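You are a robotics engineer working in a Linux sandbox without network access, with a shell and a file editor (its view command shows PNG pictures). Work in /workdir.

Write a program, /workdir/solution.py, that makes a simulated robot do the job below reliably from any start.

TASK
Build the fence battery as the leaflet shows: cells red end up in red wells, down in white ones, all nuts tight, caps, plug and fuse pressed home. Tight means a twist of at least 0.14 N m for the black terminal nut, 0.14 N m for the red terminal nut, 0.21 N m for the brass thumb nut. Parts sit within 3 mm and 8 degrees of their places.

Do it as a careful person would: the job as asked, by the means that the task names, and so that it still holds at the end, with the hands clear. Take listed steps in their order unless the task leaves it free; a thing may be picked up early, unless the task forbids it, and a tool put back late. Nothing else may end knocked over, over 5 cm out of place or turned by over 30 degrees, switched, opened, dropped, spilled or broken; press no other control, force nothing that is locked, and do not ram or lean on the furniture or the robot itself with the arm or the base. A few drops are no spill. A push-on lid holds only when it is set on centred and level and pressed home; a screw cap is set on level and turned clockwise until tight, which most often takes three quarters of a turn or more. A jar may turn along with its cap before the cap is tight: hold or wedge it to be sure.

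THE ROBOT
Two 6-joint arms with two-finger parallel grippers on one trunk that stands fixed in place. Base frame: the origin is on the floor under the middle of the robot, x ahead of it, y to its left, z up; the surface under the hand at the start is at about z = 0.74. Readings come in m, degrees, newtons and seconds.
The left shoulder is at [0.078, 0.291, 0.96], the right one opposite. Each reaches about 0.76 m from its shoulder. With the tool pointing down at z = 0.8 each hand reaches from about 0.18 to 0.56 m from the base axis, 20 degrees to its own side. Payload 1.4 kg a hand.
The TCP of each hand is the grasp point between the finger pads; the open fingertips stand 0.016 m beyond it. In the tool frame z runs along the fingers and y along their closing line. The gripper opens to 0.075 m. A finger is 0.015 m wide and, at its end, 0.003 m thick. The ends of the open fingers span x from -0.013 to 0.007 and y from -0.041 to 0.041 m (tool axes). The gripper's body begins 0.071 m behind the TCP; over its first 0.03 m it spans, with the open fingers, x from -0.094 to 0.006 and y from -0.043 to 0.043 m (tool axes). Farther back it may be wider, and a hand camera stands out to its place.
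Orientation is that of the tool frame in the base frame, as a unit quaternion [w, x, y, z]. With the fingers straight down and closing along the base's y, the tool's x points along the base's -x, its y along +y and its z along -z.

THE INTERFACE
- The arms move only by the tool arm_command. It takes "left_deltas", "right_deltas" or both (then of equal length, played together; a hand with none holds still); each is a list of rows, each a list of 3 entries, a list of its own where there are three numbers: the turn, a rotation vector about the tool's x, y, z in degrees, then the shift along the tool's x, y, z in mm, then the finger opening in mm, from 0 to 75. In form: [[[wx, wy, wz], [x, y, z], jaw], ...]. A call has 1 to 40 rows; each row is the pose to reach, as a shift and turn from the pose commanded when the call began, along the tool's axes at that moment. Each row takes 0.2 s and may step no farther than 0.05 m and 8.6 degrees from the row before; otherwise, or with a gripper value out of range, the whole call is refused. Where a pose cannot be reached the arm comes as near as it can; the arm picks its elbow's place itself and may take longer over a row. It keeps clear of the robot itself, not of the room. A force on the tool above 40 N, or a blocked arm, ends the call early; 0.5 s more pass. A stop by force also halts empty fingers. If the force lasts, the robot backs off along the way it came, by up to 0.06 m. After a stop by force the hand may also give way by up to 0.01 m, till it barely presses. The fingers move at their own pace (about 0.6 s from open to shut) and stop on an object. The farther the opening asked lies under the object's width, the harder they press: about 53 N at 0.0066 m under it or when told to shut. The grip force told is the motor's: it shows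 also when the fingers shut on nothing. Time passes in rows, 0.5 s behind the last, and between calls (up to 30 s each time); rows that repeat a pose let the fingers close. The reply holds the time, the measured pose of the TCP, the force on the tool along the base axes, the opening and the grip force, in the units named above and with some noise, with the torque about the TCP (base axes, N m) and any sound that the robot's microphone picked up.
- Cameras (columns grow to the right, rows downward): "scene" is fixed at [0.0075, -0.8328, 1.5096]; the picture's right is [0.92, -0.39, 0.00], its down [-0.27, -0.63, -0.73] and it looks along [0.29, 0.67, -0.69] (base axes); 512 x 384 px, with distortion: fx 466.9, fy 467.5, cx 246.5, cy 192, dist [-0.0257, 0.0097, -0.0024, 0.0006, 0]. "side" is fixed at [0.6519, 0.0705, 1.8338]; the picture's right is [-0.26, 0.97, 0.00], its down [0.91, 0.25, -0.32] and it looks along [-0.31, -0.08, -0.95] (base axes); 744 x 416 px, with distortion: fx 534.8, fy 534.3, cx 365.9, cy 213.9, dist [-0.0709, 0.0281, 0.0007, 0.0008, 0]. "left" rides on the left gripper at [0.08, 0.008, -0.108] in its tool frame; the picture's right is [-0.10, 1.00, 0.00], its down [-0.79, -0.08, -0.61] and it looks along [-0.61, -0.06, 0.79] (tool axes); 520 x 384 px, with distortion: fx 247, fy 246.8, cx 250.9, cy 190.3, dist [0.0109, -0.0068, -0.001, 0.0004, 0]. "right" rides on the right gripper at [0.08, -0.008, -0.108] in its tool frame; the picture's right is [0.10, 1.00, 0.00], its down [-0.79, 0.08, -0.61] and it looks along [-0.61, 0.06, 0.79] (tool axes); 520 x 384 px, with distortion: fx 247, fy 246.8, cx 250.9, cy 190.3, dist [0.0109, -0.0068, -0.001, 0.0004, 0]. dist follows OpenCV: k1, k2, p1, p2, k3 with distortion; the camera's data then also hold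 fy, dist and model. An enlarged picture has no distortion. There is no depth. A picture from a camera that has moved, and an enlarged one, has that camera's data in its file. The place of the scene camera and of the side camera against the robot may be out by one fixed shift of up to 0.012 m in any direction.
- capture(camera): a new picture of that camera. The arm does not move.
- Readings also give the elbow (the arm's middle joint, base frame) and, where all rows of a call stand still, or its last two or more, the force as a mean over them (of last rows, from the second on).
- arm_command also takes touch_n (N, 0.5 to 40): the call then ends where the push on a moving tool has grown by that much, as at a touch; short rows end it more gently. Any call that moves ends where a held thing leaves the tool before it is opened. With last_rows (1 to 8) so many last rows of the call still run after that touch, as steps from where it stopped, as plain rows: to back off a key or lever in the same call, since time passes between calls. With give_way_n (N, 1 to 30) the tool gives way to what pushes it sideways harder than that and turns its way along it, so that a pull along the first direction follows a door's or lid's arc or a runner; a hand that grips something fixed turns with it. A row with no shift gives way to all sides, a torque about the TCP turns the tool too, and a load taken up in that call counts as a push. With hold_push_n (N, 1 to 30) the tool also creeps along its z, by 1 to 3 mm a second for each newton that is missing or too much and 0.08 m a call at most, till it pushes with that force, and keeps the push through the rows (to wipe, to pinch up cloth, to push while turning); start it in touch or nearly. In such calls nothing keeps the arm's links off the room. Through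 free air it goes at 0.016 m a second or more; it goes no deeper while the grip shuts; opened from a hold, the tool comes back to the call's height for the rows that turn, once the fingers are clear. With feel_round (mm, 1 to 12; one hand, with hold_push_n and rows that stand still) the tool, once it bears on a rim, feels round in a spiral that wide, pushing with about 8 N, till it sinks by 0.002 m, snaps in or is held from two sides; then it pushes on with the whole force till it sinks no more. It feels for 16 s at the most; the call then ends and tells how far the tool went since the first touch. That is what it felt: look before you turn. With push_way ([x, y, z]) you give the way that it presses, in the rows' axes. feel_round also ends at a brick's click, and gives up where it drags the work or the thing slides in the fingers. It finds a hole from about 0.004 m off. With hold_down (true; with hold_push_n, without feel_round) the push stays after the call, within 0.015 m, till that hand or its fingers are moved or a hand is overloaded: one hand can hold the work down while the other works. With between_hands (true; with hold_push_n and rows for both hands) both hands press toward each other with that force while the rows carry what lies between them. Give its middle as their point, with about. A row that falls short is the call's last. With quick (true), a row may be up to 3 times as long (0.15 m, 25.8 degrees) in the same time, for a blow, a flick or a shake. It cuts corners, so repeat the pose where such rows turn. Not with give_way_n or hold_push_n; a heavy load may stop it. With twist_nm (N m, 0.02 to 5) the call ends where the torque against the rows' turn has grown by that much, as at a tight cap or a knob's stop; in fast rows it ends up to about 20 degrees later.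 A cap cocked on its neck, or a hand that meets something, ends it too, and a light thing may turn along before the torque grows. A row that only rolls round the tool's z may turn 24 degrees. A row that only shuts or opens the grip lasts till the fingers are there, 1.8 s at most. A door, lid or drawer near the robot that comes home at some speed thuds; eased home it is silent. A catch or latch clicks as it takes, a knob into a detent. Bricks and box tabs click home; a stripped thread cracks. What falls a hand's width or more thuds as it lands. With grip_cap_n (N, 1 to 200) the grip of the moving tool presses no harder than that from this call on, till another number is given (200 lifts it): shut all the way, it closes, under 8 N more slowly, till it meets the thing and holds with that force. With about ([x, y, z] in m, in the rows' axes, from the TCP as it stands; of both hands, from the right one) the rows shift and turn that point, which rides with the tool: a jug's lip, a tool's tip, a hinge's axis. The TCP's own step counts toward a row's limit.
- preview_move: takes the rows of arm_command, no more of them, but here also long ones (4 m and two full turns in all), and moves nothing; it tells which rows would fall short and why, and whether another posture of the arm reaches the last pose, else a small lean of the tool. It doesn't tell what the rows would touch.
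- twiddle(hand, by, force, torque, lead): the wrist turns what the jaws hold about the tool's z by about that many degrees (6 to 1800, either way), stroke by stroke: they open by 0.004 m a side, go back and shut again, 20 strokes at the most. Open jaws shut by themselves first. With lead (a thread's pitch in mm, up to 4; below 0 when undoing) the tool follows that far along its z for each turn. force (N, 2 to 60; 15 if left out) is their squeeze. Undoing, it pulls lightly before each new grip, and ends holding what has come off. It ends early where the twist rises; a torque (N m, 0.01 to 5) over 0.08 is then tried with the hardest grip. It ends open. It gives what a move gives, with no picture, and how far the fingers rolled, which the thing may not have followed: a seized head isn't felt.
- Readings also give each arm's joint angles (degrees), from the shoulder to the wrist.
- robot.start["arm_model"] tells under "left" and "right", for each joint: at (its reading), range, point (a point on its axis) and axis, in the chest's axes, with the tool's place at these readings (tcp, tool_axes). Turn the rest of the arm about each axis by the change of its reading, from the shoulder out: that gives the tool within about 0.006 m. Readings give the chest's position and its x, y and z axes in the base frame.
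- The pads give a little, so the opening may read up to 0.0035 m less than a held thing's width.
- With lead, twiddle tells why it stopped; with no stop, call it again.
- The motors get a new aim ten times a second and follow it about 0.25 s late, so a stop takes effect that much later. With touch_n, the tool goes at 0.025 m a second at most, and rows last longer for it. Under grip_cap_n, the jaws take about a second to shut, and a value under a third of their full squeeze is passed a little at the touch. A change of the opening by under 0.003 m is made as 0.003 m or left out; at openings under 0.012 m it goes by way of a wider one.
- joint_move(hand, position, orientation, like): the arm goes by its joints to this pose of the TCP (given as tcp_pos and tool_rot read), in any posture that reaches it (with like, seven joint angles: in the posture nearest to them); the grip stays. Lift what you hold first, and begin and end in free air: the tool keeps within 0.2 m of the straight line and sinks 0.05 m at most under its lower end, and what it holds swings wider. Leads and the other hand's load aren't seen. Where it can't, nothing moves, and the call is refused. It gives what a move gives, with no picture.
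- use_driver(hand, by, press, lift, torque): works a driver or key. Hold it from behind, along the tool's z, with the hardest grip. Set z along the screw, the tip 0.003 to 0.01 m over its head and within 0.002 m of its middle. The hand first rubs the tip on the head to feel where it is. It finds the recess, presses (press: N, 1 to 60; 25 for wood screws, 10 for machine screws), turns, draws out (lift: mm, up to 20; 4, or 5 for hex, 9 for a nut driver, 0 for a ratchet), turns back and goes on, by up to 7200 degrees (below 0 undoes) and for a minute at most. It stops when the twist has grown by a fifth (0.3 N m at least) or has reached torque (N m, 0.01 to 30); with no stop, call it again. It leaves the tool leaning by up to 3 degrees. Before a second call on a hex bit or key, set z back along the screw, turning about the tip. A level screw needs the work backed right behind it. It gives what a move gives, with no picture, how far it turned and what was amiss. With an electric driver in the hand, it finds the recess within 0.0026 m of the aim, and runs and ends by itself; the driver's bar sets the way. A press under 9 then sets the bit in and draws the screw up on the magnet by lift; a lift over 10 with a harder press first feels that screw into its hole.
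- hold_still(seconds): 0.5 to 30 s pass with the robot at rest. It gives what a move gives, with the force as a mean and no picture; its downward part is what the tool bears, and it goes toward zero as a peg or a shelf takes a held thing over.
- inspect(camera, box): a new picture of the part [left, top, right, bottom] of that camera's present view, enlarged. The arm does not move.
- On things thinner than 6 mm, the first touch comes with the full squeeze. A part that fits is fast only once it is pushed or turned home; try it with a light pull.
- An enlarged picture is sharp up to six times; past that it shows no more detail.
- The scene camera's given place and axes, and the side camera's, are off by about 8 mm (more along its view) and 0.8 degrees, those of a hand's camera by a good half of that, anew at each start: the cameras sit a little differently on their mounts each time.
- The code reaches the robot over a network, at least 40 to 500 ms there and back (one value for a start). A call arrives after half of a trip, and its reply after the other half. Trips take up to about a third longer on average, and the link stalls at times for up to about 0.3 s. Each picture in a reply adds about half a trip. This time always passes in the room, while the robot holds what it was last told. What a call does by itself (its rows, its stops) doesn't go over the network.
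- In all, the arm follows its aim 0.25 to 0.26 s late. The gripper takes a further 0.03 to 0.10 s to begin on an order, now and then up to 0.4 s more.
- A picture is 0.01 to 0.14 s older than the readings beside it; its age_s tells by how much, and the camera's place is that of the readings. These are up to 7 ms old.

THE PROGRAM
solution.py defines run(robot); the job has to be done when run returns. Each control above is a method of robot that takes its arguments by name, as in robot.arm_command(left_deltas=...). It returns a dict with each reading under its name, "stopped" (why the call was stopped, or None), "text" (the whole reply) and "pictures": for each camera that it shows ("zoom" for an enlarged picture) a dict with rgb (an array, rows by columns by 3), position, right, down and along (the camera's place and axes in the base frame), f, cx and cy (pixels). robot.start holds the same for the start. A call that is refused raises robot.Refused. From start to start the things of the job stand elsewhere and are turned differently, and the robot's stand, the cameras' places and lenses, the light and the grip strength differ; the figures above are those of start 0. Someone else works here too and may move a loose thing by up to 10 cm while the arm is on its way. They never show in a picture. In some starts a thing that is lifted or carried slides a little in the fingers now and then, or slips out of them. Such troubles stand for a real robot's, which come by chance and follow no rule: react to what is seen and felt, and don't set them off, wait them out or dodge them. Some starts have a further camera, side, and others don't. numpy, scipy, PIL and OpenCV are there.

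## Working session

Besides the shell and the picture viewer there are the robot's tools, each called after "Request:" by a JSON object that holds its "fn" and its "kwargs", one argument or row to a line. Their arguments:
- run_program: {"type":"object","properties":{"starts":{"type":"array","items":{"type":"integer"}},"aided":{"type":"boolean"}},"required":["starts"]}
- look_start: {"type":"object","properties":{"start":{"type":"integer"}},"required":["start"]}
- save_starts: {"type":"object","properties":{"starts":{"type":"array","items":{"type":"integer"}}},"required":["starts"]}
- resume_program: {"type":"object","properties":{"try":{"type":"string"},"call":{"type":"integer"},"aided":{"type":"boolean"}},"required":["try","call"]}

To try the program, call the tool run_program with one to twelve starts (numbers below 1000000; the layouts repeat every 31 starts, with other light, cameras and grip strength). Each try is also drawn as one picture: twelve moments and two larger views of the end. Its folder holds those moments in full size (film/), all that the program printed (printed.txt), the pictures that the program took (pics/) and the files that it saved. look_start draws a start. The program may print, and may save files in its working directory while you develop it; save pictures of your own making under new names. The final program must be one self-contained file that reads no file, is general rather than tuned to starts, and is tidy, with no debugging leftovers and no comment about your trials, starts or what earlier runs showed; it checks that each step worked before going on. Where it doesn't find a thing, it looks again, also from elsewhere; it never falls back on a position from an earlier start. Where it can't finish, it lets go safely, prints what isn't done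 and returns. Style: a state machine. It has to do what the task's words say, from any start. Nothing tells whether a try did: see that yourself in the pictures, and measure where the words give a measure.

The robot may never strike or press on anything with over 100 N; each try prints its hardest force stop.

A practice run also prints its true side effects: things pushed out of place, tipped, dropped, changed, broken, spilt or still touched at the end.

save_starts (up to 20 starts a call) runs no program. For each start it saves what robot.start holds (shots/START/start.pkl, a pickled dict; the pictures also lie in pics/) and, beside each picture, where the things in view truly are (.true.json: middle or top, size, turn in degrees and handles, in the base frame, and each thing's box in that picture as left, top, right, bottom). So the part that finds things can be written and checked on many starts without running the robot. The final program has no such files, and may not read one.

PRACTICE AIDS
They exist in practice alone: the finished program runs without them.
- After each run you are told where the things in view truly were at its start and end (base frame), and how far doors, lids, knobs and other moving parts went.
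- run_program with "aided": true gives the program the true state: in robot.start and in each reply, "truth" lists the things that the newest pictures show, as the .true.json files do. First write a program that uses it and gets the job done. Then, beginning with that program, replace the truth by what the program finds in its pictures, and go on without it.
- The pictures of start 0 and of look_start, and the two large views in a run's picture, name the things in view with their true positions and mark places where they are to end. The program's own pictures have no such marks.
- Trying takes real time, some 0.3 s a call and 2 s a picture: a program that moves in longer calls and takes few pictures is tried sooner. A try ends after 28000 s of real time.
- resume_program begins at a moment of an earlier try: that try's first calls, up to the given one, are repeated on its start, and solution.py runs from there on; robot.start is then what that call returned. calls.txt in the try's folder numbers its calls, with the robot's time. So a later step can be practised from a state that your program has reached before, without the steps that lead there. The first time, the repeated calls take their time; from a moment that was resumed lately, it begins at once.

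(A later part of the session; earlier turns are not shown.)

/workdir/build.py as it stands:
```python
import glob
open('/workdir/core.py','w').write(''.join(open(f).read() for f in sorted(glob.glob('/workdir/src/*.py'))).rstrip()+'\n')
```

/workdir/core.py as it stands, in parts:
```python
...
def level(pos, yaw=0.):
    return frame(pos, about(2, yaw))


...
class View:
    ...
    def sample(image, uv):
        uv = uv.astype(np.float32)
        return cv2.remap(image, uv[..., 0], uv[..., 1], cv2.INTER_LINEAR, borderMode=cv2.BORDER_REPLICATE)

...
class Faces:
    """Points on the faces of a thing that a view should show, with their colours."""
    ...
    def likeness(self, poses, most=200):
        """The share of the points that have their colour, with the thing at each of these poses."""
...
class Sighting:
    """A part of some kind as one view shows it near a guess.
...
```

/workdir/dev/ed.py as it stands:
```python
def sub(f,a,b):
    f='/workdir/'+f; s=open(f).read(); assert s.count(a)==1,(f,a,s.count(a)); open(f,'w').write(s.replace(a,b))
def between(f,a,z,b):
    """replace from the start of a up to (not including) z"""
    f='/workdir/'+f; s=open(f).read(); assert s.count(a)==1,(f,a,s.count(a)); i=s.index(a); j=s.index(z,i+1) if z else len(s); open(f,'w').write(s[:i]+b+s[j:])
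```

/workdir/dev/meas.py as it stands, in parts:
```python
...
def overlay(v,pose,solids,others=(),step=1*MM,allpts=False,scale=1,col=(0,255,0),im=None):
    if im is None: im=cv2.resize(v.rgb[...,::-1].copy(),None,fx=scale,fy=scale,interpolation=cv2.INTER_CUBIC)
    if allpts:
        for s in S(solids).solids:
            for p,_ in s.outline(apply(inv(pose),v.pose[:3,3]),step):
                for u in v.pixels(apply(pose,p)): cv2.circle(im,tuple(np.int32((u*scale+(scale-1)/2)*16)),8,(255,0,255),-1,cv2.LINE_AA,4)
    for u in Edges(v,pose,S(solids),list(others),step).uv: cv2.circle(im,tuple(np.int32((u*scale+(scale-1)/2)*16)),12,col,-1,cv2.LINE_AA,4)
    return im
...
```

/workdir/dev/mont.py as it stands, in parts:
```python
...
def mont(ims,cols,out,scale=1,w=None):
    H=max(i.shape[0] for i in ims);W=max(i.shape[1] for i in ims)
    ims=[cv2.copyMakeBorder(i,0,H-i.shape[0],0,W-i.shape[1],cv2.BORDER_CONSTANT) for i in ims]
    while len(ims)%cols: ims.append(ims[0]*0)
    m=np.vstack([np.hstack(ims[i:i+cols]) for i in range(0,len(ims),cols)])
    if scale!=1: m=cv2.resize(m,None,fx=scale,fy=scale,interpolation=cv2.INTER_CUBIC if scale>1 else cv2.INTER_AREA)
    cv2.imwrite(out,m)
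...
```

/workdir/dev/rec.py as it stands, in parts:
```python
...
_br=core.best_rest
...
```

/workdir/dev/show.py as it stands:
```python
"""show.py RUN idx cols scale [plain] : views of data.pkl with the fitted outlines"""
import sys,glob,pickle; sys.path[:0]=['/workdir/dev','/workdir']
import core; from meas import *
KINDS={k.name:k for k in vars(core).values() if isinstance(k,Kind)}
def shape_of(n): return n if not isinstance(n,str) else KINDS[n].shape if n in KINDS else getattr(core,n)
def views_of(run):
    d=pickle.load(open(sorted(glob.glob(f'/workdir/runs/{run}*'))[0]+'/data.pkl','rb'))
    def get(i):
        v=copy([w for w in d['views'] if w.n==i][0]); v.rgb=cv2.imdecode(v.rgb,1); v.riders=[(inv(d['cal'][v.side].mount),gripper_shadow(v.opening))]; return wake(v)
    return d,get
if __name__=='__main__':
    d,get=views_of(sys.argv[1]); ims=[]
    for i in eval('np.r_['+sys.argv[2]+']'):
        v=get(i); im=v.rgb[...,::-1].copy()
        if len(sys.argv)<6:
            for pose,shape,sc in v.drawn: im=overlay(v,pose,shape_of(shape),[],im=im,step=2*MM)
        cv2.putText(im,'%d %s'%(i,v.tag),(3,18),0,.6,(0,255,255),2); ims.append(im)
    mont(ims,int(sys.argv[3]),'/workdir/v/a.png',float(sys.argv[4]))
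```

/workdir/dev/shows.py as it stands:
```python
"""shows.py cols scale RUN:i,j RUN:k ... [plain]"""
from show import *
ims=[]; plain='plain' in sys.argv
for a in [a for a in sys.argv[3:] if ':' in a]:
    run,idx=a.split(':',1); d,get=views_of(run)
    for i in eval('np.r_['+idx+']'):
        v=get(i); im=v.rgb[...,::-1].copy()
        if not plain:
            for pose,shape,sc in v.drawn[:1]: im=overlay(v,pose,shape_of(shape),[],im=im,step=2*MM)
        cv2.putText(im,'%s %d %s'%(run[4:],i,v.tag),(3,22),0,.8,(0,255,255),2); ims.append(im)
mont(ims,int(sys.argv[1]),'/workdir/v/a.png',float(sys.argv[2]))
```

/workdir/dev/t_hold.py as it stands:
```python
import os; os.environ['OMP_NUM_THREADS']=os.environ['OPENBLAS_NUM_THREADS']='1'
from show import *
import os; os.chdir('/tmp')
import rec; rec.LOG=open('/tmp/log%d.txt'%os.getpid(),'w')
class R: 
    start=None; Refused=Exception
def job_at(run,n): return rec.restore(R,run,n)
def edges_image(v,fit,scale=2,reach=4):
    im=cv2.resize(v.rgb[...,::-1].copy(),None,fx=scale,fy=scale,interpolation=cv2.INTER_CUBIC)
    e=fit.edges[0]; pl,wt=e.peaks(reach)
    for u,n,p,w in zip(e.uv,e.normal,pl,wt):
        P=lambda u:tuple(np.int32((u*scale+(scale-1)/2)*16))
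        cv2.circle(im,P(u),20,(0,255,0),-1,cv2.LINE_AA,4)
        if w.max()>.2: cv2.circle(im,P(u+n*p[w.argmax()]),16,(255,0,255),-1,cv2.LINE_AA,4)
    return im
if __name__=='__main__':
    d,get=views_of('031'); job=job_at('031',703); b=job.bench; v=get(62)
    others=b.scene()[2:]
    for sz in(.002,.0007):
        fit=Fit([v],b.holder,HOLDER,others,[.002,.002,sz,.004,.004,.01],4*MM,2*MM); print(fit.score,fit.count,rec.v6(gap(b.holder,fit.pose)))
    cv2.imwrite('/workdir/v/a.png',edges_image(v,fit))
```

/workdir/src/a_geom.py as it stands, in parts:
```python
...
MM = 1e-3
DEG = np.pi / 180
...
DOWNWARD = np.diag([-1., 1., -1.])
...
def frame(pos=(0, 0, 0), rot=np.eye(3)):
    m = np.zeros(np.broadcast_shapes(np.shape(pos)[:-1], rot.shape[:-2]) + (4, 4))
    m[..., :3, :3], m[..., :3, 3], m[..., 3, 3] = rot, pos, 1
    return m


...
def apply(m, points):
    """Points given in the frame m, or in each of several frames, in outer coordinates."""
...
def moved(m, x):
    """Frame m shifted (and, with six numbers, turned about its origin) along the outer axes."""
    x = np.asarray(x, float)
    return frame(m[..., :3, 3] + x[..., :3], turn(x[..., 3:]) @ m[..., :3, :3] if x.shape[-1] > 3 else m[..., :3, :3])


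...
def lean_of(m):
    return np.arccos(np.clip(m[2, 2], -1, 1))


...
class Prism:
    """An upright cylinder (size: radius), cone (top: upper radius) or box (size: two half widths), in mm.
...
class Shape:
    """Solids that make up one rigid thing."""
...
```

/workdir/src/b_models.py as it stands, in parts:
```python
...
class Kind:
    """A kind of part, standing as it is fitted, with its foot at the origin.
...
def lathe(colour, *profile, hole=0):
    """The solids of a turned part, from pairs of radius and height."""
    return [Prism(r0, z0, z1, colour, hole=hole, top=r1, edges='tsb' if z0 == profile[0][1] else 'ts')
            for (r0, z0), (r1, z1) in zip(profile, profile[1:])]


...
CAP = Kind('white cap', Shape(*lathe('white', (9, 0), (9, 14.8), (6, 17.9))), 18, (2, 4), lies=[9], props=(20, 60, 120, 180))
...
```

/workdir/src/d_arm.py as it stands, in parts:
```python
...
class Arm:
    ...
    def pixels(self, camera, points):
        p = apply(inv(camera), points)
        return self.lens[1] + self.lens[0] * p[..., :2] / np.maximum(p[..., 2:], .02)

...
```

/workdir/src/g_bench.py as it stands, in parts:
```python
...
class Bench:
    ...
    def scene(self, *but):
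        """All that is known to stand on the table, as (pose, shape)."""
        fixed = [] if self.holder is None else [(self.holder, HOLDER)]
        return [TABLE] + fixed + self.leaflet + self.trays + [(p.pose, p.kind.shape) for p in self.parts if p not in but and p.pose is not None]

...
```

```bash
cd /workdir; sed -n '690,765p' runs/049_start40/log.txt | cut -c1-190; sed -n '1030,1056p;1139,1150p' runs/049_start40/log.txt | cut -c1-190; sed -n 50,166p src/b_models.py
```

```text
== onward white cap call 689 t 1312 cpu 78
== insert white cap call 689 t 1312 cpu 78
  holder 285 0.66 n178 [-0.4  0.4  0.6 -0.1 -0.3  0.3]
  inhand 286 0.42 0.11 n50 [-0.  -0.   0.   0.1 -0.  -0. ] y 0.1 open 16.6 slant 19
  AIM [-1.7  2.4 37.3  0.3  0.  -0.2] F [2.  1.9 1.2]
  holder 287 0.65 n225 [-1.1  1.2  1.3  0.1 -0.2  0.1]
  inhand 288 0.42 0.18 n42 [ 0.1 -0.  -0.1  0.1 -0.1 -0. ] y 0.1 open 16.6 slant 19
  AIM [-0.6 -1.3 16.8 -0.4  0.3 -0.1] F [-1.  -1.7 -1.7]
  holder 289 0.68 n207 [-0.  -0.6  1.   0.1 -0.2  0. ]
  inhand 290 0.53 0.14 n46 [-0.  -0.  -0.   0.  -0.1 -0. ] y 0.0 open 16.6 slant 19
  AIM [ 0.1  1.5  3.1 -0.1  0.1  0. ] F [2.3 1.6 1. ]
== seat white cap call 701 t 1333 cpu 79
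== press white cap call 702 t 1337 cpu 79
  holder 291 0.65 n205 [ 0.4 -0.5  1.1  0.1 -0.2 -0. ]
  inhand 292 0.51 0.23 n49 [ 0.  0. -0. -0. -0.  0.] y 0.1 open 16.6 slant 19
  AIM [ 0.8  1.3 -0.   0.3 -0.1  0.1] F [1.1 0.7 2. ]
    ! 705 1341.9 None [('heard', 'snap')]
  PRESS [(array([-2.1, -0.8,  0.2]), True)]
  holder 293 0.68 n210 [-0.2  0.3  0.4  0.  -0.1 -0. ]
  inhand 294 0.51 0.19 n40 [-0.1  0.  -0.1 -0.1 -0.1  0. ] y 0.1 open 16.6 slant 19
  AIM [ 0.6  1.6 -0.9  0.5  0.1  0.2] F [-2.1 -0.8  0.2]
  PULL True [(array([ 0.4, -0. ,  0.6]), array([-3.1, -2.6, -2. ])), (array([-0.5,  1.1,  0.8]), array([-1.1, -0.9, -3.9])), (array([0.1, 0.5, 0.7]), array([-0.7, -0.6, -1. ]))]
== release white cap call 710 t 1351 cpu 79
  glide [ 1.   0.   0.3  0.  -0.1 -0. ] F [ 0.7  0.7 -0.3]
== check white cap call 713 t 1357 cpu 79
  holder 295 0.70 n169 [ 0.5  0.4  1.4  0.1 -0.2  0.1]
  sight 296 0.48 (fit 0.48) [ 0.2  0.1  0.3 -0.4  0.1  0. ]
  RESTING [ 0.2  0.1 -0.7 -0.   0.2  0.3]
== choose white cap call 715 t 1357 cpu 80
== approach white cap call 715 t 1357 cpu 80
  rest [297, 298, 299] 0.35 cpu 2.7
  EXAMINED [ 317. -538.  749.] lean 92 None
  plan white cap right via cost 1.8 tilt 42 open 38 rel 32 head -85>-100 sweep 0 hold 4.9
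  anchor right adrift False [ 0.4  0.5 -0.7 -0.   0.   0.1] dt 0.8
  sight 300 0.25 (fit 0.58) [-1.1  1.8 -0.8 -2.7 -0.3 -0.7]
== grasp white cap call 724 t 1376 cpu 84
  glide [-1.8 -0.2 -0.8  0.2  0.2 -0.1] F [-1.1 -0.5 -0.5]
  sight 301 0.14 (fit 0.68) [-1.8 -0.4 -1.7 -3.2  0.8 -1.8]
  shut 16.4 50N [-0.  -0.1  0.   0.   0.  -0. ]
  glide [-0.5  0.3  0.6 -0.1 -0.   0.1] F [-1.   0.6  0. ]
  inhand 302 0.66 0.75 n44 [-1.6  0.2  3.8  0.1 -3.8  0.1] y 0.2 open 16.4 slant -54
== onward white cap call 730 t 1389 cpu 84
== set_down white cap call 730 t 1389 cpu 84
  inhand 303 0.75 0.83 n44 [ 0.1 -0.1  0.1  0.1  0.7  0.1] y 0.2 open 16.4 slant -53
  glide [ 1.6 -1.2 -0.3 -0.4 -0.4 -0. ] F [-0.2  0.5  0.6]
  glide [ 1.1 -1.6 -0.1 -0.  -0.  -0.2] F [ 1.  -0.7 -1. ]
== choose white cap call 737 t 1408 cpu 84
== approach white cap call 737 t 1408 cpu 84
  plan white cap right final cost 1.2 tilt 24 open 38 rel 32 head -61>75 sweep 0 hold 5.8
  anchor right adrift False [ 0.6 -0.1 -0.6 -0.  -0.1  0. ] dt 0.8
  sight 304 0.25 (fit 0.67) [ 1.9 -0.8  1.9  8.8 -1.3  0. ]
== grasp white cap call 740 t 1414 cpu 84
  glide [-1.1  0.  -0.   0.1  0.2  0. ] F [0.1 0.4 0.2]
  sight 305 0.20 (fit 0.60) [-0.1 -0.7 -0.   1.3 -0.  -0. ]
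  shut 16.6 50N [0. 0. 0. 0. 0. 0.]
  glide [ 0.2 -0.3 -0.6  0.1  0.   0. ] F [-0.8  0.7 -0.4]
  inhand 306 0.58 0.58 n54 [-0.5  0.1  0.2 -0.1 -0.4  0. ] y 0.1 open 16.6 slant 16
== onward white cap call 746 t 1427 cpu 84
== insert white cap call 746 t 1427 cpu 85
  holder 307 0.75 n645 [-0.1  0.4 -0.5  0.1 -0.1  0.2]
  inhand 308 0.41 0.17 n78 [ 0.6 -0.  -0.8  0.   2.3 -0. ] y 0.1 open 16.6 slant 18
  AIM [ 1.1 -3.4 34.2 -2.2  0.4 -0.5] F [-4.5 -1.7 -1.1]
  holder 309 0.74 n634 [-0.7  0.8 -0.5  0.2 -0.1  0.1]
  inhand 310 0.47 0.39 n47 [-0.  -0.   0.4  0.   1.5 -0. ] y 0.1 open 16.6 slant 19
  AIM [ 0.1 -2.1 17.2 -1.9  0.6 -0.1] F [1.4 0.9 0.1]
  holder 311 0.74 n616 [ 0.1 -0.9 -0.8  0.1 -0.1 -0.1]
  inhand 312 0.52 0.17 n49 [-0.5  0.1  1.2  0.1  1.1 -0. ] y 0.2 open 16.6 slant 21
  AIM [ 0.7  1.4 11.1 -0.9 -0.2 -0.1] F [-1.8 -0.5  2.1]
  holder 313 0.74 n594 [ 0.7 -0.5 -0.4  0.2 -0.1 -0.1]
  inhand 314 0.47 0.28 n44 [-0.2 -0.   0.3  0.   0.3 -0. ] y 0.1 open 16.6 slant 21
  AIM [-0.2  0.3 17.1 -0.5 -0.  -0.1] F [-0.1  0.   0.4]
  holder 315 0.73 n604 [-0.3 -0.  -0.5  0.2 -0.1  0.1]
  inhand 316 0.55 0.47 n50 [-0.3  0.1  0.8  0.1  0.6 -0. ] y 0.2 open 16.6 slant 21
  AIM [ 0.6  0.6 10.1 -0.4  0.  -0.2] F [-1.1 -1.1  2.7]
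  holder 317 0.74 n606 [-0.1  0.7 -0.4  0.2 -0.1  0. ]
  inhand 318 0.53 0.29 n56 [-0.1  0.   0.3  0.   0.3 -0. ] y 0.2 open 16.6 slant 22
== set_down white cap call 1123 t 2038 cpu 113
  inhand 481 0.36 0.58 n51 [-1.4  0.3  7.3 -0.   0.   0. ] y 0.1 open 16.4 slant 16
  glide [-0.8  0.9  2.2  0.2  0.4  0.1] F [1.1 0.  1.7]
  glide [ 0.8  0.2  0.1  0.2 -0.2 -0. ] F [ 0.3 -0.5 -0.3]
== choose white cap call 1130 t 2055 cpu 113
== approach white cap call 1130 t 2055 cpu 113
  plan white cap right final cost 1.6 tilt 15 open 38 rel 32 head -20>45 sweep 0 hold 5.8
  anchor right adrift False [-0.  -0.1  0.  -0.   0.   0.1] dt 0.8
  sight 482 0.34 (fit 0.72) [ 0.9  1.2  0.9 -0.1 -0.4  0. ]
== grasp white cap call 1133 t 2058 cpu 114
  glide [-0.9  1.  -0.2  0.   0.1 -0.1] F [-0.2  0.6 -0.6]
  sight 483 0.28 (fit 0.64) [ 0.1  0.1  0.2  0.   0.  -0. ]
  shut 16.8 50N [-0.1 -0.4 -0.   0.  -0.  -0.1]
  glide [ 0.7  0.2 -0.6  0.1 -0.1  0. ] F [0.4 0.1 0.3]
  inhand 484 0.62 0.41 n48 [-0.3  0.1 -0.   0.1 -0.2 -0. ] y 0.1 open 16.8 slant 15
== onward white cap call 1139 t 2071 cpu 114
== insert white cap call 1139 t 2071 cpu 114
  holder 485 0.63 n529 [ 0.1  0.5  0.4  0.  -0.1  0.1]
  inhand 486 0.53 0.63 n38 [ 0.5 -0.4 -7.  -0.1 -8.4  0. ] y -0.3 open 16.8 slant 6
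  AIM [-1.9 -1.7 41.7  6.1 -6.1 -0. ] F [-5.  -1.4 -1.1]
  holder 487 0.62 n447 [-0.1  1.2  0.2  0.1 -0.1  0.2]
  inhand 488 0.67 0.24 n56 [ 0.  0. -0.  0. -0. -0.] y -0.3 open 16.8 slant 6
  AIM [ 0.7 -0.4 23.2  0.4 -0.5 -0.1] F [-1.   0.8 -1. ]
  holder 489 0.66 n509 [-0.9  0.3 -0.2  0.1 -0.1  0.2]
  inhand 490 0.65 0.29 n54 [ 0.  -0.  -0.1 -0.  -0.1  0. ] y -0.3 open 16.8 slant 6
  AIM [ 3.3  1.9 17.4  0.8 -1.  -0.1] F [1.  0.9 4.7]
  holder 491 0.70 n495 [ 0.4  0.5  0.1  0.1 -0.1  0. ]
== onward white cap call 1264 t 2275 cpu 125
== set_down white cap call 1264 t 2275 cpu 125
  inhand 543 0.40 0.31 n48 [-0.   0.   0.1  0.   0.  -0. ] y -0.4 open 16.8 slant 5
  glide [ 3.7 -1.  13.2 -0.2 -0.6 -0. ] F [-1.  -0.2  8.8]
TROUBLE something is in the way of setting the white cap down
  glide [-1.2  0.3 -1.5  0.1  0.2 -0.2] F [ 1.2 -0.4 -0.7]
  plan white cap right via cost inf tilt 5 open 38 rel 38 head -20>-20 sweep 0 hold -4.7
  inhand 544 0.40 0.46 n53 [-0.1 -0.   0.1  0.   0.  -0. ] y -0.4 open 16.8 slant 5
  glide [ 2.7 -1.1 13.  -0.1 -0.4 -0.1] F [0.  0.5 9. ]
SKIPPED white cap
== choose red terminal nut call 1276 t 2304 cpu 126
== approach red terminal nut call 1276 t 2304 cpu 126
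    props: further ways in which it may come to rest after a fall, as a lean and a roll about its axis.
    perch: how high its rests hold it over the tray."""

    def __init__(self, name, shape, widths, holds, sides=0, weight=0., lies=(), props=(), perch=0.):
        self.name, self.shape, self.widths, self.holds = name, shape, widths, np.array(holds) * MM
        self.sides, self.weight, self.height = sides, weight, shape.corners[:, 2].max()
        self.skin = np.vstack([shape.corners] + [p for solid in shape.solids for p, _ in solid.outline(UP, 6 * MM)])
        turns = np.arange(0, 360 / sides, 10) * DEG if sides else [0.]
        self.standing = [level(perch * MM * UP, yaw) for yaw in turns]
        self.waists = np.array(lies) * MM
        self.fallen = self.leaning(90) if lies else []
        self.propped = [pose for prop in props for pose in self.leaning(*np.ravel(prop))]

    def rest(self, lean, roll=0):
        """The pose in which it rests with its middle over the origin, leaning toward x."""
        pose = frame(rot=about(1, lean * DEG) @ about(2, roll * DEG)) @ frame(-self.shape.middle)
        return raised(pose, -apply(pose, self.shape.corners)[:, 2].min())

    def leaning(self, lean, roll=0):
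        """The poses in which it leans that far, in all directions that look different."""
        step = 15 if self.sides or 30 < lean < 150 else 360 if lean == 180 else 45
        return list(level([0, 0, 0], np.arange(0, 360, step) * DEG) @ self.rest(lean, roll))


def lathe(colour, *profile, hole=0):
    """The solids of a turned part, from pairs of radius and height."""
    return [Prism(r0, z0, z1, colour, hole=hole, top=r1, edges='tsb' if z0 == profile[0][1] else 'ts')
            for (r0, z0), (r1, z1) in zip(profile, profile[1:])]


def cell(name, low, high, split, disc):
    return Kind(name, Shape(Prism(16, .9, split, low, edges='sb'), *lathe(high, (16, split), (16, 68.5), (15, 69.5)),
                            Prism(disc, 0, 70, 'steel', edges='t')), 32, (50, 55, 59), weight=1.4, lies=(45, 35, 54, 25, 16),
                props=(15, 35, 55, 76, 104))


def terminal_nut(colour):
    return Kind(colour + ' terminal nut', Shape(*lathe(colour, (13.5, .4), (13.5, 14.5), (12.55, 19.1), (8.9, 21.25))),
                27, (1.5, 5), lies=[9], props=(16, 65, 115, 155, 180))


CORNER = [(37.25, 28, 0), (36.5, 31.6, 0), (34.5, 34.5, 0), (31.6, 36.5, 0), (28, 37.25, 0)]
SHEET = np.array([np.vstack(apply(level(z * UP, np.arange(4) * np.pi / 2), CORNER)) for z in (0, 2)])
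SHEET_EDGES = np.stack([SHEET, np.roll(SHEET, 1, 1)], 2).reshape(-1, 2, 3)

CELL_UP = cell('cell, red end up', 'blue', 'red', 57.9, 6.9)
CELL_DOWN = cell('cell, red end down', 'red', 'blue', 11.2, 13.9)
PLATE = Kind('link plate', Shape(Hull(np.vstack(SHEET), 'copper', SHEET_EDGES), Prism(13.05, 2, 16, 'black', hole=(6.25, 6.25), edges='tsbh')),
             26, (2.5, 4.5), 4, 1.2)
THUMB_NUT = Kind('brass thumb nut', Shape(*lathe('brass', (13.35, 0), (14, .55), (14, 13.42), (13.44, 14), hole=4.8)), 28, (1.5, 4),
                 weight=.6, lies=[7], props=(16, 35, 65))
GUARD = Kind('guard', Shape(Prism((44, 100), 0, 4, 'glass', edges='t'), Prism((26, 7.5), 4, 24, 'black', edges='tsb'),
                            *(Prism(4.9, 0, 4.1, 'wood', (0, y), edges='t') for y in (52, -52))), (16, 52), (6,), 2, 1., perch=7)
CAP = Kind('white cap', Shape(*lathe('white', (9, 0), (9, 14.8), (6, 17.9))), 18, (2, 4), lies=[9], props=(20, 60, 120, 180))
BLACK_NUT, RED_NUT = terminal_nut('black'), terminal_nut('red')
FUSE = Kind('fuse', Shape(Prism((3.95, 14.4), 12, 32.7, 'orange', edges='tsb'), *(Prism((.4, 3.8), 0, 12, 'glass', (0, y), edges='sb') for y in (6.7, -6.7))),
            (28.8, 8), (15, 18), 2, lies=(22, 27), props=(35, 65, 115, 180, (35, -90), (60, -90), (90, -90)))
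PLUG = Kind('plug', Shape(*lathe('brass', (6.8, 0), (8, 1.4), (8, 12.5)), *lathe('black', (12, 12.5), (12, 23.9)),
                          *lathe('green', (11, 23.9), (9.95, 28.7), (7.05, 33.3), (2, 34.6))), 24, (14, 16),
            lies=[18], props=(20, 45, 68, 112, 135, 160))
LEFT_KINDS, RIGHT_KINDS = (CELL_DOWN, CELL_UP, RED_NUT, BLACK_NUT, PLUG, FUSE), (GUARD, PLATE, THUMB_NUT, CAP)


class Part:
    """One loose part: where it is known to be, or how it sits in a hand."""

    def __init__(self, kind, pose=None):
        self.kind, self.pose, self.in_hand, self.fitted, self.last_seen = kind, pose, None, False, None

    @property
    def middle(self):
        return apply(self.pose, self.kind.shape.middle)

    @property
    def slant(self):
        """How far it is swung out of line with the fingers that hold it."""
        return np.arctan2(-self.in_hand[0, 2], -self.in_hand[2, 2])


def fingers(opening, rim=0.):
    """The two fingers as their camera sees them, in the tool's frame; rim makes them that much thicker."""
    solids = []
    for side in (1, -1):
        def section(near, far, z_near, z_far, inner, outer, far_inner, far_outer):
            return [(x, side * (opening / 2 + y), z) for x, z, ys in
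                    ((near + rim, z_near, (inner - rim, outer + rim)), (far - rim, z_far, (far_inner - rim, far_outer + rim))) for y in ys]
        tip = section(7, -5, 13 + 2 * rim, 13 + 2 * rim, -.4, 2.8, -.4, 2.8)
        knee = section(7, -28.3, -13, -13, .8, 7.5, .8, 7.5)
        root = section(7, -49, -58, -36, 3.3, 26.2, 1.8, 7.5)
        solids += [Hull(tip + knee, 'finger', [(tip[1], knee[1]), (tip[2], knee[2]), (tip[0], tip[1])]),
                   Hull(knee + root, 'finger', [(knee[1], root[1]), (knee[2], root[2])])]
    return solids


def gripper_shadow(opening):
    """A shape that covers all that the gripper hides from its camera."""
    roots = [Prism((52, 26), -200, -52, 'finger', (-42, side * (opening / 2 + 24)), edges='') for side in (1, -1)]
    return Shape(*fingers(opening, 1.2), *roots, Prism((55, 50), -200, -62, 'finger', (-45, 0), edges=''))


def hand_points(opening):
    """Points on the skin of the gripper, its motor and its camera, in the tool's frame."""
    points = []
    for z in (16, 12, 7, 2, -4, -10, -16, -23, -30, -37, -44, -51, -57, -64):
        far = np.interp(-z, [-16, 36, 48, 57], [-5, -51, -70, -94])
        thick = np.interp(-z, [-16, 13, 57], [3, 7.5, 26])
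        for x in np.linspace(far, 7, int((7 - far) / 7) + 2):
            outer = min(thick, 3 + .75 * (x - far) + max(0, -z - 30) * .6)
            across = np.linspace(0, outer, int(outer / 7) + 2) if x in (far, 7) else (0, outer)
            points += [(x, side * (opening / 2 + y), z) for y in across for side in (1, -1)]
    points += [(x, y, -63 if abs(y) < opening / 2 else -68) for x in np.linspace(-94, 8, 15) for y in np.linspace(-44, 44, 13)]
    points += [(x, y, -90) for x in (-94, 8) for y in np.linspace(-44, 44, 13)]
    points += [(x, y, z) for x, z in ((68, -112), (80, -100), (92, -100), (106, -112), (106, -128)) for y in np.linspace(-23, 23, 7)]
    points += [(x, y, -116) for x in np.arange(-10, 70, 7) for y in (-10, 0, 10)]
    points += [(-44 + r * np.cos(a), r * np.sin(a), z) for r, z in ((32, -130), (42, -170), (55, -210)) for a in np.arange(20) * np.pi / 10]
    return np.array(points) * MM
```

```bash
cd /workdir/dev; python3 shows.py 4 .7 049_start40:297,298,299,300,301,302,303,304,305,306,312,482 plain; cp ../v/a.png ../v/b.png;  python3 shows.py 4 .7 049_start40:297,298,299,300,301,302,303,304,305,306,312,482; python3 -c "
import cv2,numpy as np
a=cv2.imread('/workdir/v/a.png');b=cv2.imread('/workdir/v/b.png');h=a.shape[0]//3
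cv2.imwrite('/workdir/v/a.png',np.vstack([b[:h],a[:h],b[h:]]))"
```

```text
(no output)
```

View /workdir/v/a.png

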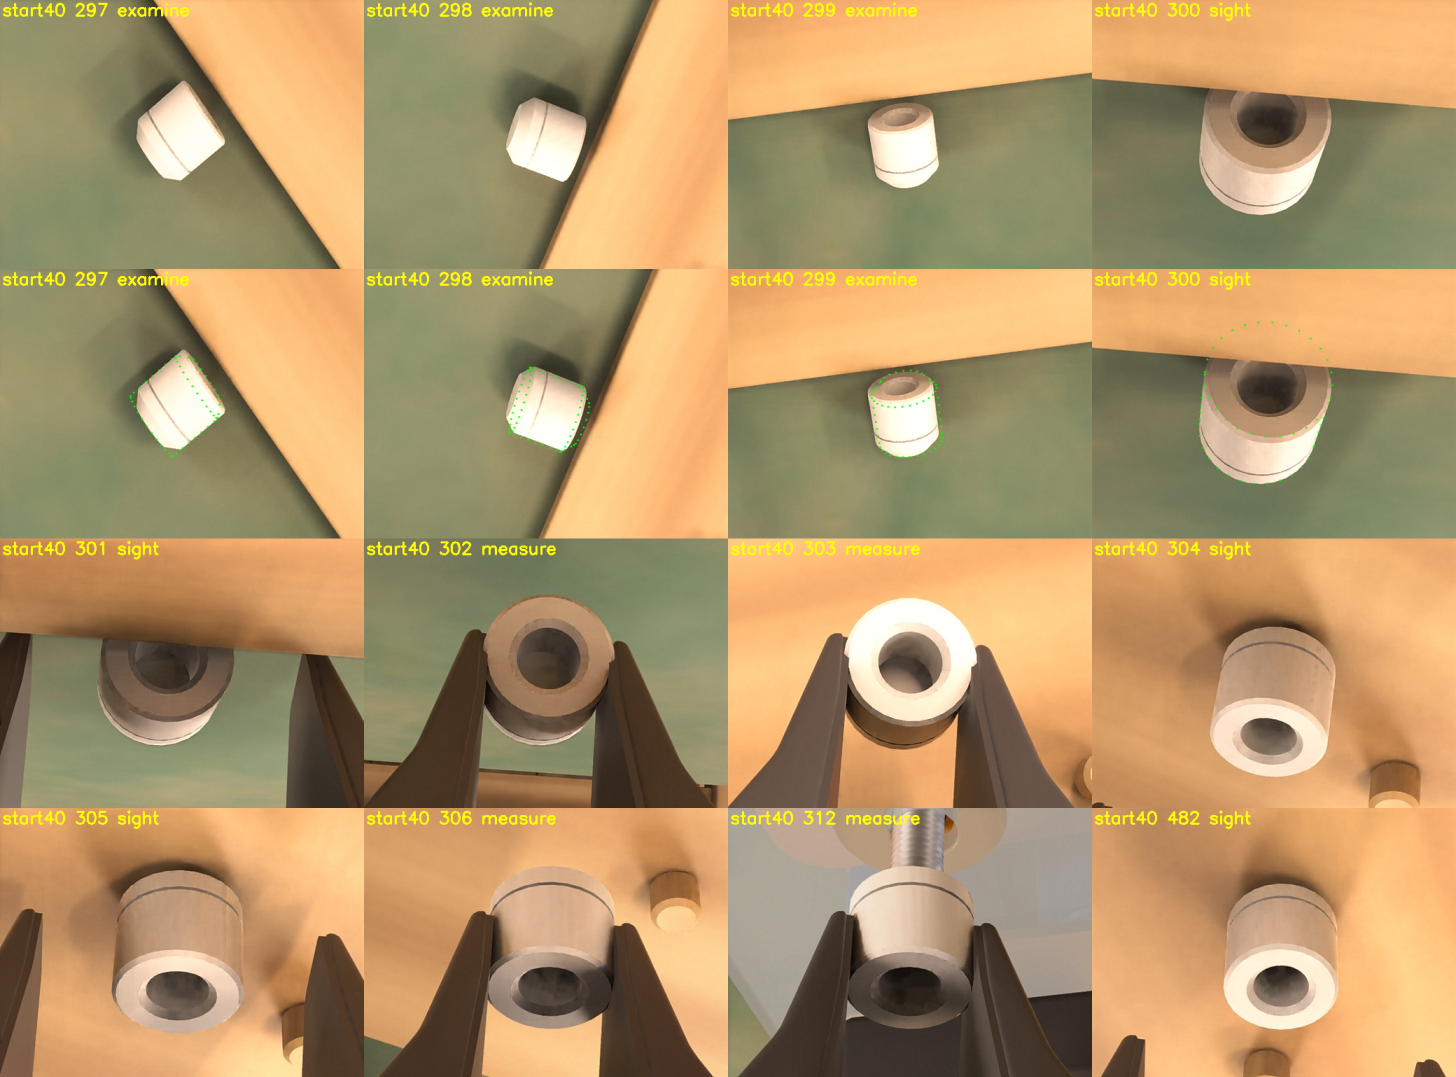

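```bash
cd /workdir; sed -n 45,140p src/e_find.py; grep -n "^COLOURS\|^PAINT\|^LOOKS\|^GLOSSY" -A14 src/a_geom.py | sed -n 1,45p | cut -c1-200; grep -n "class Prism" -A62 src/a_geom.py; cat dev/t_exam.py
```

```text
            trials.append((guess, free, .08))
        elif np.ptp(heights(others, apply(guess, kind.skin * (1 if kind.sides else .7))).clip(0)) > 2 * MM:
            trials.append((raised(guess, 2 * MM), free * [1, 1, 1.4], .05))
        fit = plainest(Fit([view], search([view], pose, shape, others, [*extent, turns], 1.1 * MM + reach / 20)[0], shape, others,
                           [*np.clip(extent, 1.2 * MM, 2 * MM), lean, lean, spin], 2 * MM, 1.5 * MM) for pose, extent, lean in trials)
        faces = Faces(view, fit.pose, shape, others)
        self.pose, self.middle = fit.pose, apply(fit.pose, shape.middle)
        outline, likeness = fit.score * min(1, faces.shown / .5), faces.likeness(fit.pose[None])[0]
        self.score, self.doubtful = outline * likeness, outline * likeness ** .5 < .27


def best_rest(views, kind, guesses, others):
    """The pose near one of the guesses on which some close views agree best, and how clear it is to them."""
    found = [search(views, guess, kind.shape, others, [.015, .015, .012, 0], 3 * MM) for guess in guesses]
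    found = sorted(found, key=lambda f: -f[1])[:20]
    found.sort(key=lambda f: -f[1] * sum(Faces(view, f[0], kind.shape, others).likeness(f[0][None])[0] for view in views))
    poses = []
    for pose, _ in found:
        if len(poses) < 4 and all(norm((pose - other)[:3, (1, 2) if kind.sides else 2]) > .3 for other in poses):
            poses.append(pose)
    trials = [sorted((Sighting(view, kind, pose, others) for view in views), key=lambda s: -s.score) for pose in poses]
    best = max(trials, key=lambda seen: sum(s.score for s in seen))
    return (np.mean([s.score for s in best[:2]]), best[0].pose) if views else (0., None)


def agreed(sightings, known, doubted):
    """The best sighting of each place, the best first: better where other views agree, worse at doubted places."""
    groups = []
    for seen in sorted(sightings, key=lambda s: -s.score):
        group = next((g for g in groups if norm(g[0].middle - seen.middle) < .016), None)
        groups.append([seen]) if group is None else group.append(seen)
    best = [copy(g[0]) for g in groups]
    for seen, group in zip(best, groups):
        seen.score += .2 * sum(s.score for s in group[1:3])
        seen.score *= vacancy(known, seen.middle[None])[0] * .6 ** sum(norm(seen.middle - at) < .012 for at in doubted)
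    return sorted(best, key=lambda s: -s.score)


def on_tray(trays, points, margin=6 * MM):
    return np.any([(np.abs(apply(inv(pose), points)[..., :2]) < shape.solids[0].size + margin).all(-1) for pose, shape in trays], 0)


def grounded(trays, kind, pose):
    """The pose set down on the tray or the table, if it is nearly there or lies sunk into it."""
    corners = apply(pose, kind.shape.corners)
    drop = (np.where(on_tray(trays, corners, -3 * MM), TRAY_Z, TABLE_Z) - corners[:, 2]).max()
    flat = abs(np.sin(2 * lean_of(pose))) < .08
    return raised(pose, drop * (flat and abs(drop) < 5 * MM or askew(pose) and drop > 0))


def vacancy(known, spots):
    """How likely a part is to be at each spot: less so where another thing is known to stand."""
    return np.where(heights(known, spots) > TABLE_Z + 2 * MM, .55, 1)


def footholds(view, uv, rise, trays, ledges):
    """The spots on the trays, and those elsewhere, over which these pixels show a point that high up.

    ledges: the relief of the things on which a part may have landed, if any."""
    wood, other = (view.ground(uv, z + rise) - rise * UP for z in (TRAY_Z, TABLE_Z))
    other = [other[~on_tray(trays, other)]]
    for z in LEDGES if ledges else ():
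        spots = view.ground(uv, z + rise) - rise * UP
        other.append(spots[(np.abs(ledges.at(spots) - z) < 3 * MM).any(0)])
    return wood[on_tray(trays, wood)], np.vstack(other)


def candidates(view, kind, rests, trays, known, ledges, most):
    """The poses, with their scores, at which the view looks most like a part of this kind that rests in one of the given ways."""
    size = np.array(view.rgb.shape[1::-1])
    centre = view.ground(size / 2, TRAY_Z + kind.height / 2)[0] - kind.height / 2 * UP
    stride = max(3, 2.5 * MM * view.f / norm(centre - view.pose[:3, 3]))
    grid = np.stack(np.meshgrid(*(np.arange(stride, n, stride) for n in size)), -1).reshape(-1, 2)
    main = max(kind.shape.solids, key=lambda solid: solid.colour in LOOKS and np.ptp(solid.corners(), axis=0).prod())
    tint = LOOKS[main.colour](*np.moveaxis(view.smooth, -1, 0)).astype(np.float32)
    grid = grid[view.sample(cv2.blur(tint, (int(8 * stride),) * 2), grid[None])[0] > .08]
    found = []
    for backdrop, spots in zip((WOOD, TABLE), footholds(view, grid, kind.height / 2, trays, ledges)):
        vacant = vacancy(known, spots) if len(spots) else None
        for rest in rests if len(spots) else ():
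            poses, sample = moved(rest, spots), moved(rest, centre)
            likeness = Faces(view, sample, kind.shape, []).likeness(poses, 5)
            like = np.flatnonzero(likeness > .45)
            edges = Edges(view, sample, kind.shape, [backdrop], kind.shape.radius / 5) if len(like) else ()
            if len(edges):
                score = edges.scores(poses[like], .7 * stride) / len(edges) * (likeness * vacant)[like]
                found += [(score[k], poses[like[k]]) for k in np.argsort(-score)[:60] if score[k] > .2]
    chosen = []
    for score, pose in sorted(found, key=lambda f: -f[0]):
        if len(chosen) < most and all(norm(apply(pose, kind.shape.middle) - apply(p, kind.shape.middle)) > .02 for _, p in chosen):
            chosen.append((score, pose))
    return chosen
112:COLOURS = dict(
113-    yellow=(225, 195, 50), red=(200, 50, 45), white=(215, 210, 205), black=(55, 52, 52),
114-    steel=(160, 155, 155), blue=(55, 105, 180), brass=(190, 135, 35), copper=(190, 105, 50),
115-    green=(40, 170, 75), orange=(240, 125, 35), wood=(235, 180, 120), table=(115, 135, 100),
116-    glass=(195, 200, 205), finger=(45, 45, 47))
117:GLOSSY = ['brass', 'copper']
118:LOOKS = dict(
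119-    blue=lambda r, g, b: (b > 1.25 * r) & (b > 1.05 * g),
120-    red=lambda r, g, b: (r > 1.4 * g) & (g < 1.25 * b + 12),
121-    orange=lambda r, g, b: ((r > 1.5 * g) & (g > 1.25 * b) & (r > 2.5 * b)) | ((r > 245) & (g > 1.58 * b) & (g < 220)),
122-    green=lambda r, g, b: (g > 1.6 * r) & (g > 1.15 * b),
123-    black=lambda r, g, b: (g < 125) & (np.maximum(r, g) - b < .45 * g + 14) & (b < 1.2 * r + 10),
124-    white=lambda r, g, b: (b > .68 * r) & (b > .86 * g) & (r > .94 * g) & (g > 70),
125-    brass=lambda r, g, b: ((b < .6 * g) & (r > g) & (r < 2.1 * g)) | (g > 235),
126-    copper=lambda r, g, b: ((r > 1.25 * g) & (g > 1.1 * b)) | (r > 245),
127-    steel=lambda r, g, b: (r < 1.35 * b + 10) & (b < 1.2 * r + 5),
128-    table=lambda r, g, b: (g > .93 * r) & (g > 1.05 * b))
129-
130-
131-class Prism:
132-    """An upright cylinder (size: radius), cone (top: upper radius) or box (size: two half widths), in mm.
131:class Prism:
132-    """An upright cylinder (size: radius), cone (top: upper radius) or box (size: two half widths), in mm.
133-
134-    edges names the outlines that show in pictures: top, bottom, sides, hole."""
135-
136-    def __init__(self, size, z0, z1, colour, at=(0, 0), hole=0, edges='ts', top=None):
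137-        self.size, self.hole, self.at = (np.array(v, float) * MM for v in (size, hole, at))
138-        self.round = self.size.ndim == 0
139-        self.z0, self.z1, self.colour, self.edges = z0 * MM, z1 * MM, colour, edges
140-        self.top = self.size if top is None else np.array(top * MM)
141-        self.taper = 0. if top is None else (top - size) / (z1 - z0)
142-
143-    @staticmethod
144-    def _between(start, way, low, high):
145-        way = np.where(np.abs(way) < 1e-9, 1e-9, way)
146-        a, b = (low - start) / way, (high - start) / way
147-        return np.minimum(a, b), np.maximum(a, b)
148-
149-    def _walls(self, eye, rays, size, taper=0.):
150-        q = eye[:2] - self.at
151-        if size.ndim:
152-            a, b = self._between(q, rays[:, :2], -size, size)
153-            return a.max(1), b.min(1)
154-        radius, growth = size + taper * (eye[2] - self.z0), taper * rays[:, 2]
155-        a, b = (rays[:, :2] ** 2).sum(1) - growth ** 2 + 1e-12, rays[:, :2] @ q - radius * growth
156-        disc = b * b - a * (q @ q - radius ** 2)
157-        root = np.sqrt(np.maximum(disc, 0))
158-        enter = np.where((a < 0) & (growth < 0), -np.inf, (-b - root) / a)
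159-        return np.where(disc > 0, enter, np.inf), np.where((a < 0) & (growth > 0), np.inf, (root - b) / a)
160-
161-    def hit(self, eye, rays):
162-        """Where the rays enter and leave, and how bright the face is that they meet."""
163-        a, b = self._walls(eye, rays, self.size, self.taper)
164-        za, zb = self._between(eye[2], rays[:, 2], self.z0, self.z1)
165-        enter, shade = np.maximum(a, za), np.where((za > a) | (self.taper < -.9 and self.z1 - self.z0 > 1.5 * MM), 1., .75)
166-        if self.hole.any():
167-            h0, h1 = self._walls(eye, rays, self.hole)
168-            inside = (h0 <= enter) & (enter < h1)
169-            enter, shade = np.where(inside, h1, enter), np.where(inside, .45, shade)
170-        return enter, np.minimum(b, zb), shade
171-
172-    def _loop(self, size, z, step):
173-        if not size.ndim:
174-            a = np.linspace(0, 2 * np.pi, max(12, int(2 * np.pi * size / step)), endpoint=False)
175-            ring = self.at + size * np.c_[np.cos(a), np.sin(a)]
176-            return [(np.c_[ring, np.full(len(a), z)], np.c_[-np.sin(a), np.cos(a), 0 * a])]
177-        c = self.at + size * np.array([[1, 1], [-1, 1], [-1, -1], [1, -1], [1, 1]])
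178-        return [segment([*p, z], [*q, z], step) for p, q in zip(c, c[1:])]
179-
180-    def outline(self, eye, step):
181-        parts = []
182-        for key, size, z in (('t', self.top, self.z1), ('b', self.size, self.z0), ('h', self.hole, self.z1)):
183-            if key in self.edges:
184-                parts += self._loop(size, z, step)
185-        if 's' in self.edges:
186-            q, radius, ways = eye[:2] - self.at, self.size + self.taper * (eye[2] - self.z0), []
187-            if not self.round:
188-                ways = np.array([[1, 1], [-1, 1], [-1, -1], [1, -1]])
189-            elif norm(q) > 1.1 * abs(radius):
190-                a = np.arctan2(q[1], q[0]) + np.array([1, -1]) * np.arccos(radius / norm(q))
191-                ways = np.c_[np.cos(a), np.sin(a)]
192-            parts += [segment([*self.at + self.size * w, self.z0], [*self.at + self.top * w, self.z1], step) for w in ways]
193-        return parts
"""t_exam.py RUN... : redo each examine from its recorded views, starting from a poor guess"""
from t_hold import *
import time,itertools
rng=np.random.default_rng(0)
for run in sys.argv[1:]:
    d,get=views_of(run); cks=sorted(int(f.split('ck_')[1][:-4]) for f in glob.glob(f'/workdir/runs/{run}/ck_*'))
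    groups=[list(g) for k,g in itertools.groupby(d['views'],lambda v:v.tag) if k=='examine']
    if run=='042_start14': groups.append([v for v in d['views'] if v.n in(89,97)])
    for g in groups:
        pose,name,sc=max((x for v in g for x in v.drawn),key=lambda x:x[2]); kind=KINDS[name]; vs=[get(v.n) for v in g[:3]]
        b=job_at(run,cks[len(cks)//2]).bench; m=apply(pose,kind.shape.middle); t=time.process_time()
        foot=np.r_[m[:2]+rng.normal(0,.004,2),apply(pose,kind.shape.corners)[:,2].min()+rng.normal(0,.003)]
        s,p=rec._br(vs,kind,[moved(r,foot) for r in kind.standing+kind.fallen+kind.propped],b.scene(*b.parts))
        print(run[4:],[v.n for v in vs],name,'old %.2f lean %.0f'%(sc,lean_of(pose)/DEG),'new %.2f lean %.0f'%(s,lean_of(p)/DEG),'axis %.0f'%(np.arccos(min(1,p[:3,2]@pose[:3,2]))/DEG),((apply(p,kind.shape.middle)-m)*1000).round(),'cpu %.0f'%(time.process_time()-t),flush=True)
```

```bash
cd /workdir/dev; python3 - <<'E'
from ed import *
sub('src/a_geom.py',"glass=(195, 200, 205), finger=(45, 45, 47))","glass=(195, 200, 205), finger=(45, 45, 47), bore=(95, 90, 88))")
sub('src/b_models.py',"CAP = Kind('white cap', Shape(*lathe('white', (9, 0), (9, 14.8), (6, 17.9))), 18, (2, 4), lies=[9], props=(20, 60, 120, 180))","CAP = Kind('white cap', Shape(*lathe('white', (9, .1), (9, 14.8), (6, 17.9)), Prism(4.5, 0, 1, 'bore', edges='b')),\n           18, (2, 4), lies=[9], props=(20, 60, 120, 180))")
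E
cd ..; python3 build.py; cd dev; cat > t_cap.py <<'E'
from t_hold import *
import time,re
ims=[]
def test(run,ck,idx):
    d,get=views_of(run); b=job_at(run,ck).bench; vs=[get(i) for i in idx]
    pose=max((x for v in vs for x in v.drawn),key=lambda x:x[2])[0]; kind=CAP; m=apply(pose,kind.shape.middle); others=b.scene(*b.parts)
    foot=np.r_[m[:2],apply(pose,kind.shape.corners)[:,2].min()]
    s,p=rec._br(vs,kind,[moved(r,foot) for r in kind.standing+kind.fallen+kind.propped],others)
    flip=p@frame([0,0,kind.height],DOWNWARD)
    print(run,idx,'best %.2f lean %.0f'%(s,lean_of(p)/DEG),'axis change %.0f'%(np.arccos(min(1,p[:3,2]@pose[:3,2]))/DEG),[['%.2f/%.2f'%(x.score,x.fit) for x in (Sighting(v,kind,q,others) for v in vs)] for q in(p,flip)],flush=True)
    for v in vs[:1]+vs[2:]: ims.append(overlay(v,Sighting(v,kind,p,others).pose,kind.shape,[],im=v.rgb[...,::-1].copy(),step=MM))
for a in sys.argv[1:]:
    run,ck,idx=a.split(':'); test(run,int(ck),eval('['+idx+']'))
mont(ims,4,'/workdir/v/a.png',.7)
E
grep -n "sight 28[0-4]" ../runs/049_start40/log.txt | head; python3 t_cap.py 049_start40:715:297,298,299 049_start40:715:304 049_start40:715:305 049_start40:715:482 049_start40:715:483 049_start40:715:282 049_start40:715:283; grep -B3 -A0 "EXAMINED" ../runs/0[34]*/log.txt | grep -A2 "white cap" | grep "rest" | cut -c1-120
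```

```text
677:  sight 281 0.79 (fit 0.79) [-0.8 -0.8 -0.3  0.   0.  -0. ]
683:  sight 282 0.33 (fit 0.75) [ 2.4  0.9 -0.4 -0.1 -0.   0. ]
686:  sight 283 0.16 (fit 0.72) [-0.3 -1.2 -1.2 -0.  -0.  -0. ]
049_start40 [297, 298, 299] best 0.37 lean 91 axis change 0 [['0.37/0.33', '0.37/0.43', '0.31/0.49'], ['0.52/0.64', '0.51/0.50', '0.43/0.56']]
049_start40 [304] best 0.20 lean 0 axis change 1 [['0.24/0.65'], ['0.26/0.39']]
049_start40 [305] best 0.22 lean 55 axis change 55 [['0.22/0.43'], ['0.14/0.28']]
049_start40 [482] best 0.37 lean 0 axis change 0 [['0.37/0.77'], ['0.31/0.47']]
049_start40 [483] best 0.25 lean 0 axis change 0 [['0.23/0.33'], ['0.22/0.30']]
049_start40 [282] best 0.35 lean 0 axis change 0 [['0.34/0.77'], ['0.23/0.66']]
049_start40 [283] best 0.15 lean 0 axis change 0 [['0.17/0.74'], ['0.09/0.44']]
../runs/049_start34/log.txt-  rest [446, 447, 448] 0.48 cpu 1.9
../runs/049_start34/log.txt-  rest [449, 450, 451] 0.46 cpu 2.2
../runs/049_start34/log.txt-  rest [456, 457, 458] 0.40 cpu 2.7
../runs/049_start40/log.txt-  rest [297, 298, 299] 0.35 cpu 2.7
```

```bash
cd /workdir/dev; cat > /tmp/h.py <<'E'
from t_hold import *
d,get=views_of('049_start40'); b=job_at('049_start40',715).bench; ims=[]; others=b.scene(*b.parts); kind=CAP
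for i in (304,482,305,299,282,283):
    v=get(i); p=max(v.drawn,key=lambda x:x[2])[0]; p=level(p[:3,3]) if i!=299 else p
    flip=p@frame([0,0,kind.height],DOWNWARD) if i>290 else p
    s=Sighting(v,kind,flip,others); f=rec.G['fit']; print(i,'%.2f %.2f'%(s.score,s.fit),f.count,Faces(v,s.pose,kind.shape,others).likeness(s.pose[None]))
    im=overlay(v,s.pose,kind.shape,[],im=v.rgb[...,::-1].copy(),step=MM); ims.append(im)
    F=Faces(v,s.pose,kind.shape,others); rgb=v.sample(v.smooth,v.pixels(apply(s.pose,F.points))[None])[0]; print(np.percentile(rgb[:,2]/rgb[:,0],[10,50,90]).round(2),np.percentile(rgb[:,2]/rgb[:,1],[10,50,90]).round(2),np.percentile(rgb[:,1],[10,50,90]).round())
    print(' wood',v.smooth[5:40,5:40].mean((0,1)).round())
mont(ims,3,'/workdir/v/a.png',1)
E
python3 - < /tmp/h.py
```

```text
304 0.25 0.67 83 [0.37]
[0.6  0.65 0.83] [0.76 0.81 0.9 ] [139. 162. 235.]
 wood [222. 158.  98.]
482 0.31 0.45 82 [0.46]
[0.61 0.68 0.86] [0.77 0.83 0.9 ] [149. 172. 243.]
 wood [210. 153. 103.]
305 0.19 0.61 83 [0.32]
[0.56 0.64 0.78] [0.74 0.8  0.89] [124. 155. 212.]
 wood [227. 162. 103.]
299 0.43 0.56 93 [0.74]
[0.63 0.89 0.98] [0.79 0.9  0.98] [152. 251. 255.]
 wood [230. 160. 100.]
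282 0.34 0.75 75 [0.45]
[0.61 0.73 0.89] [0.78 0.85 0.9 ] [143. 206. 253.]
 wood [230. 162. 101.]
283 0.17 0.74 74 [0.23]
[0.58 0.64 0.79] [0.75 0.8  0.9 ] [110. 140. 175.]
 wood [207. 147.  94.]
```

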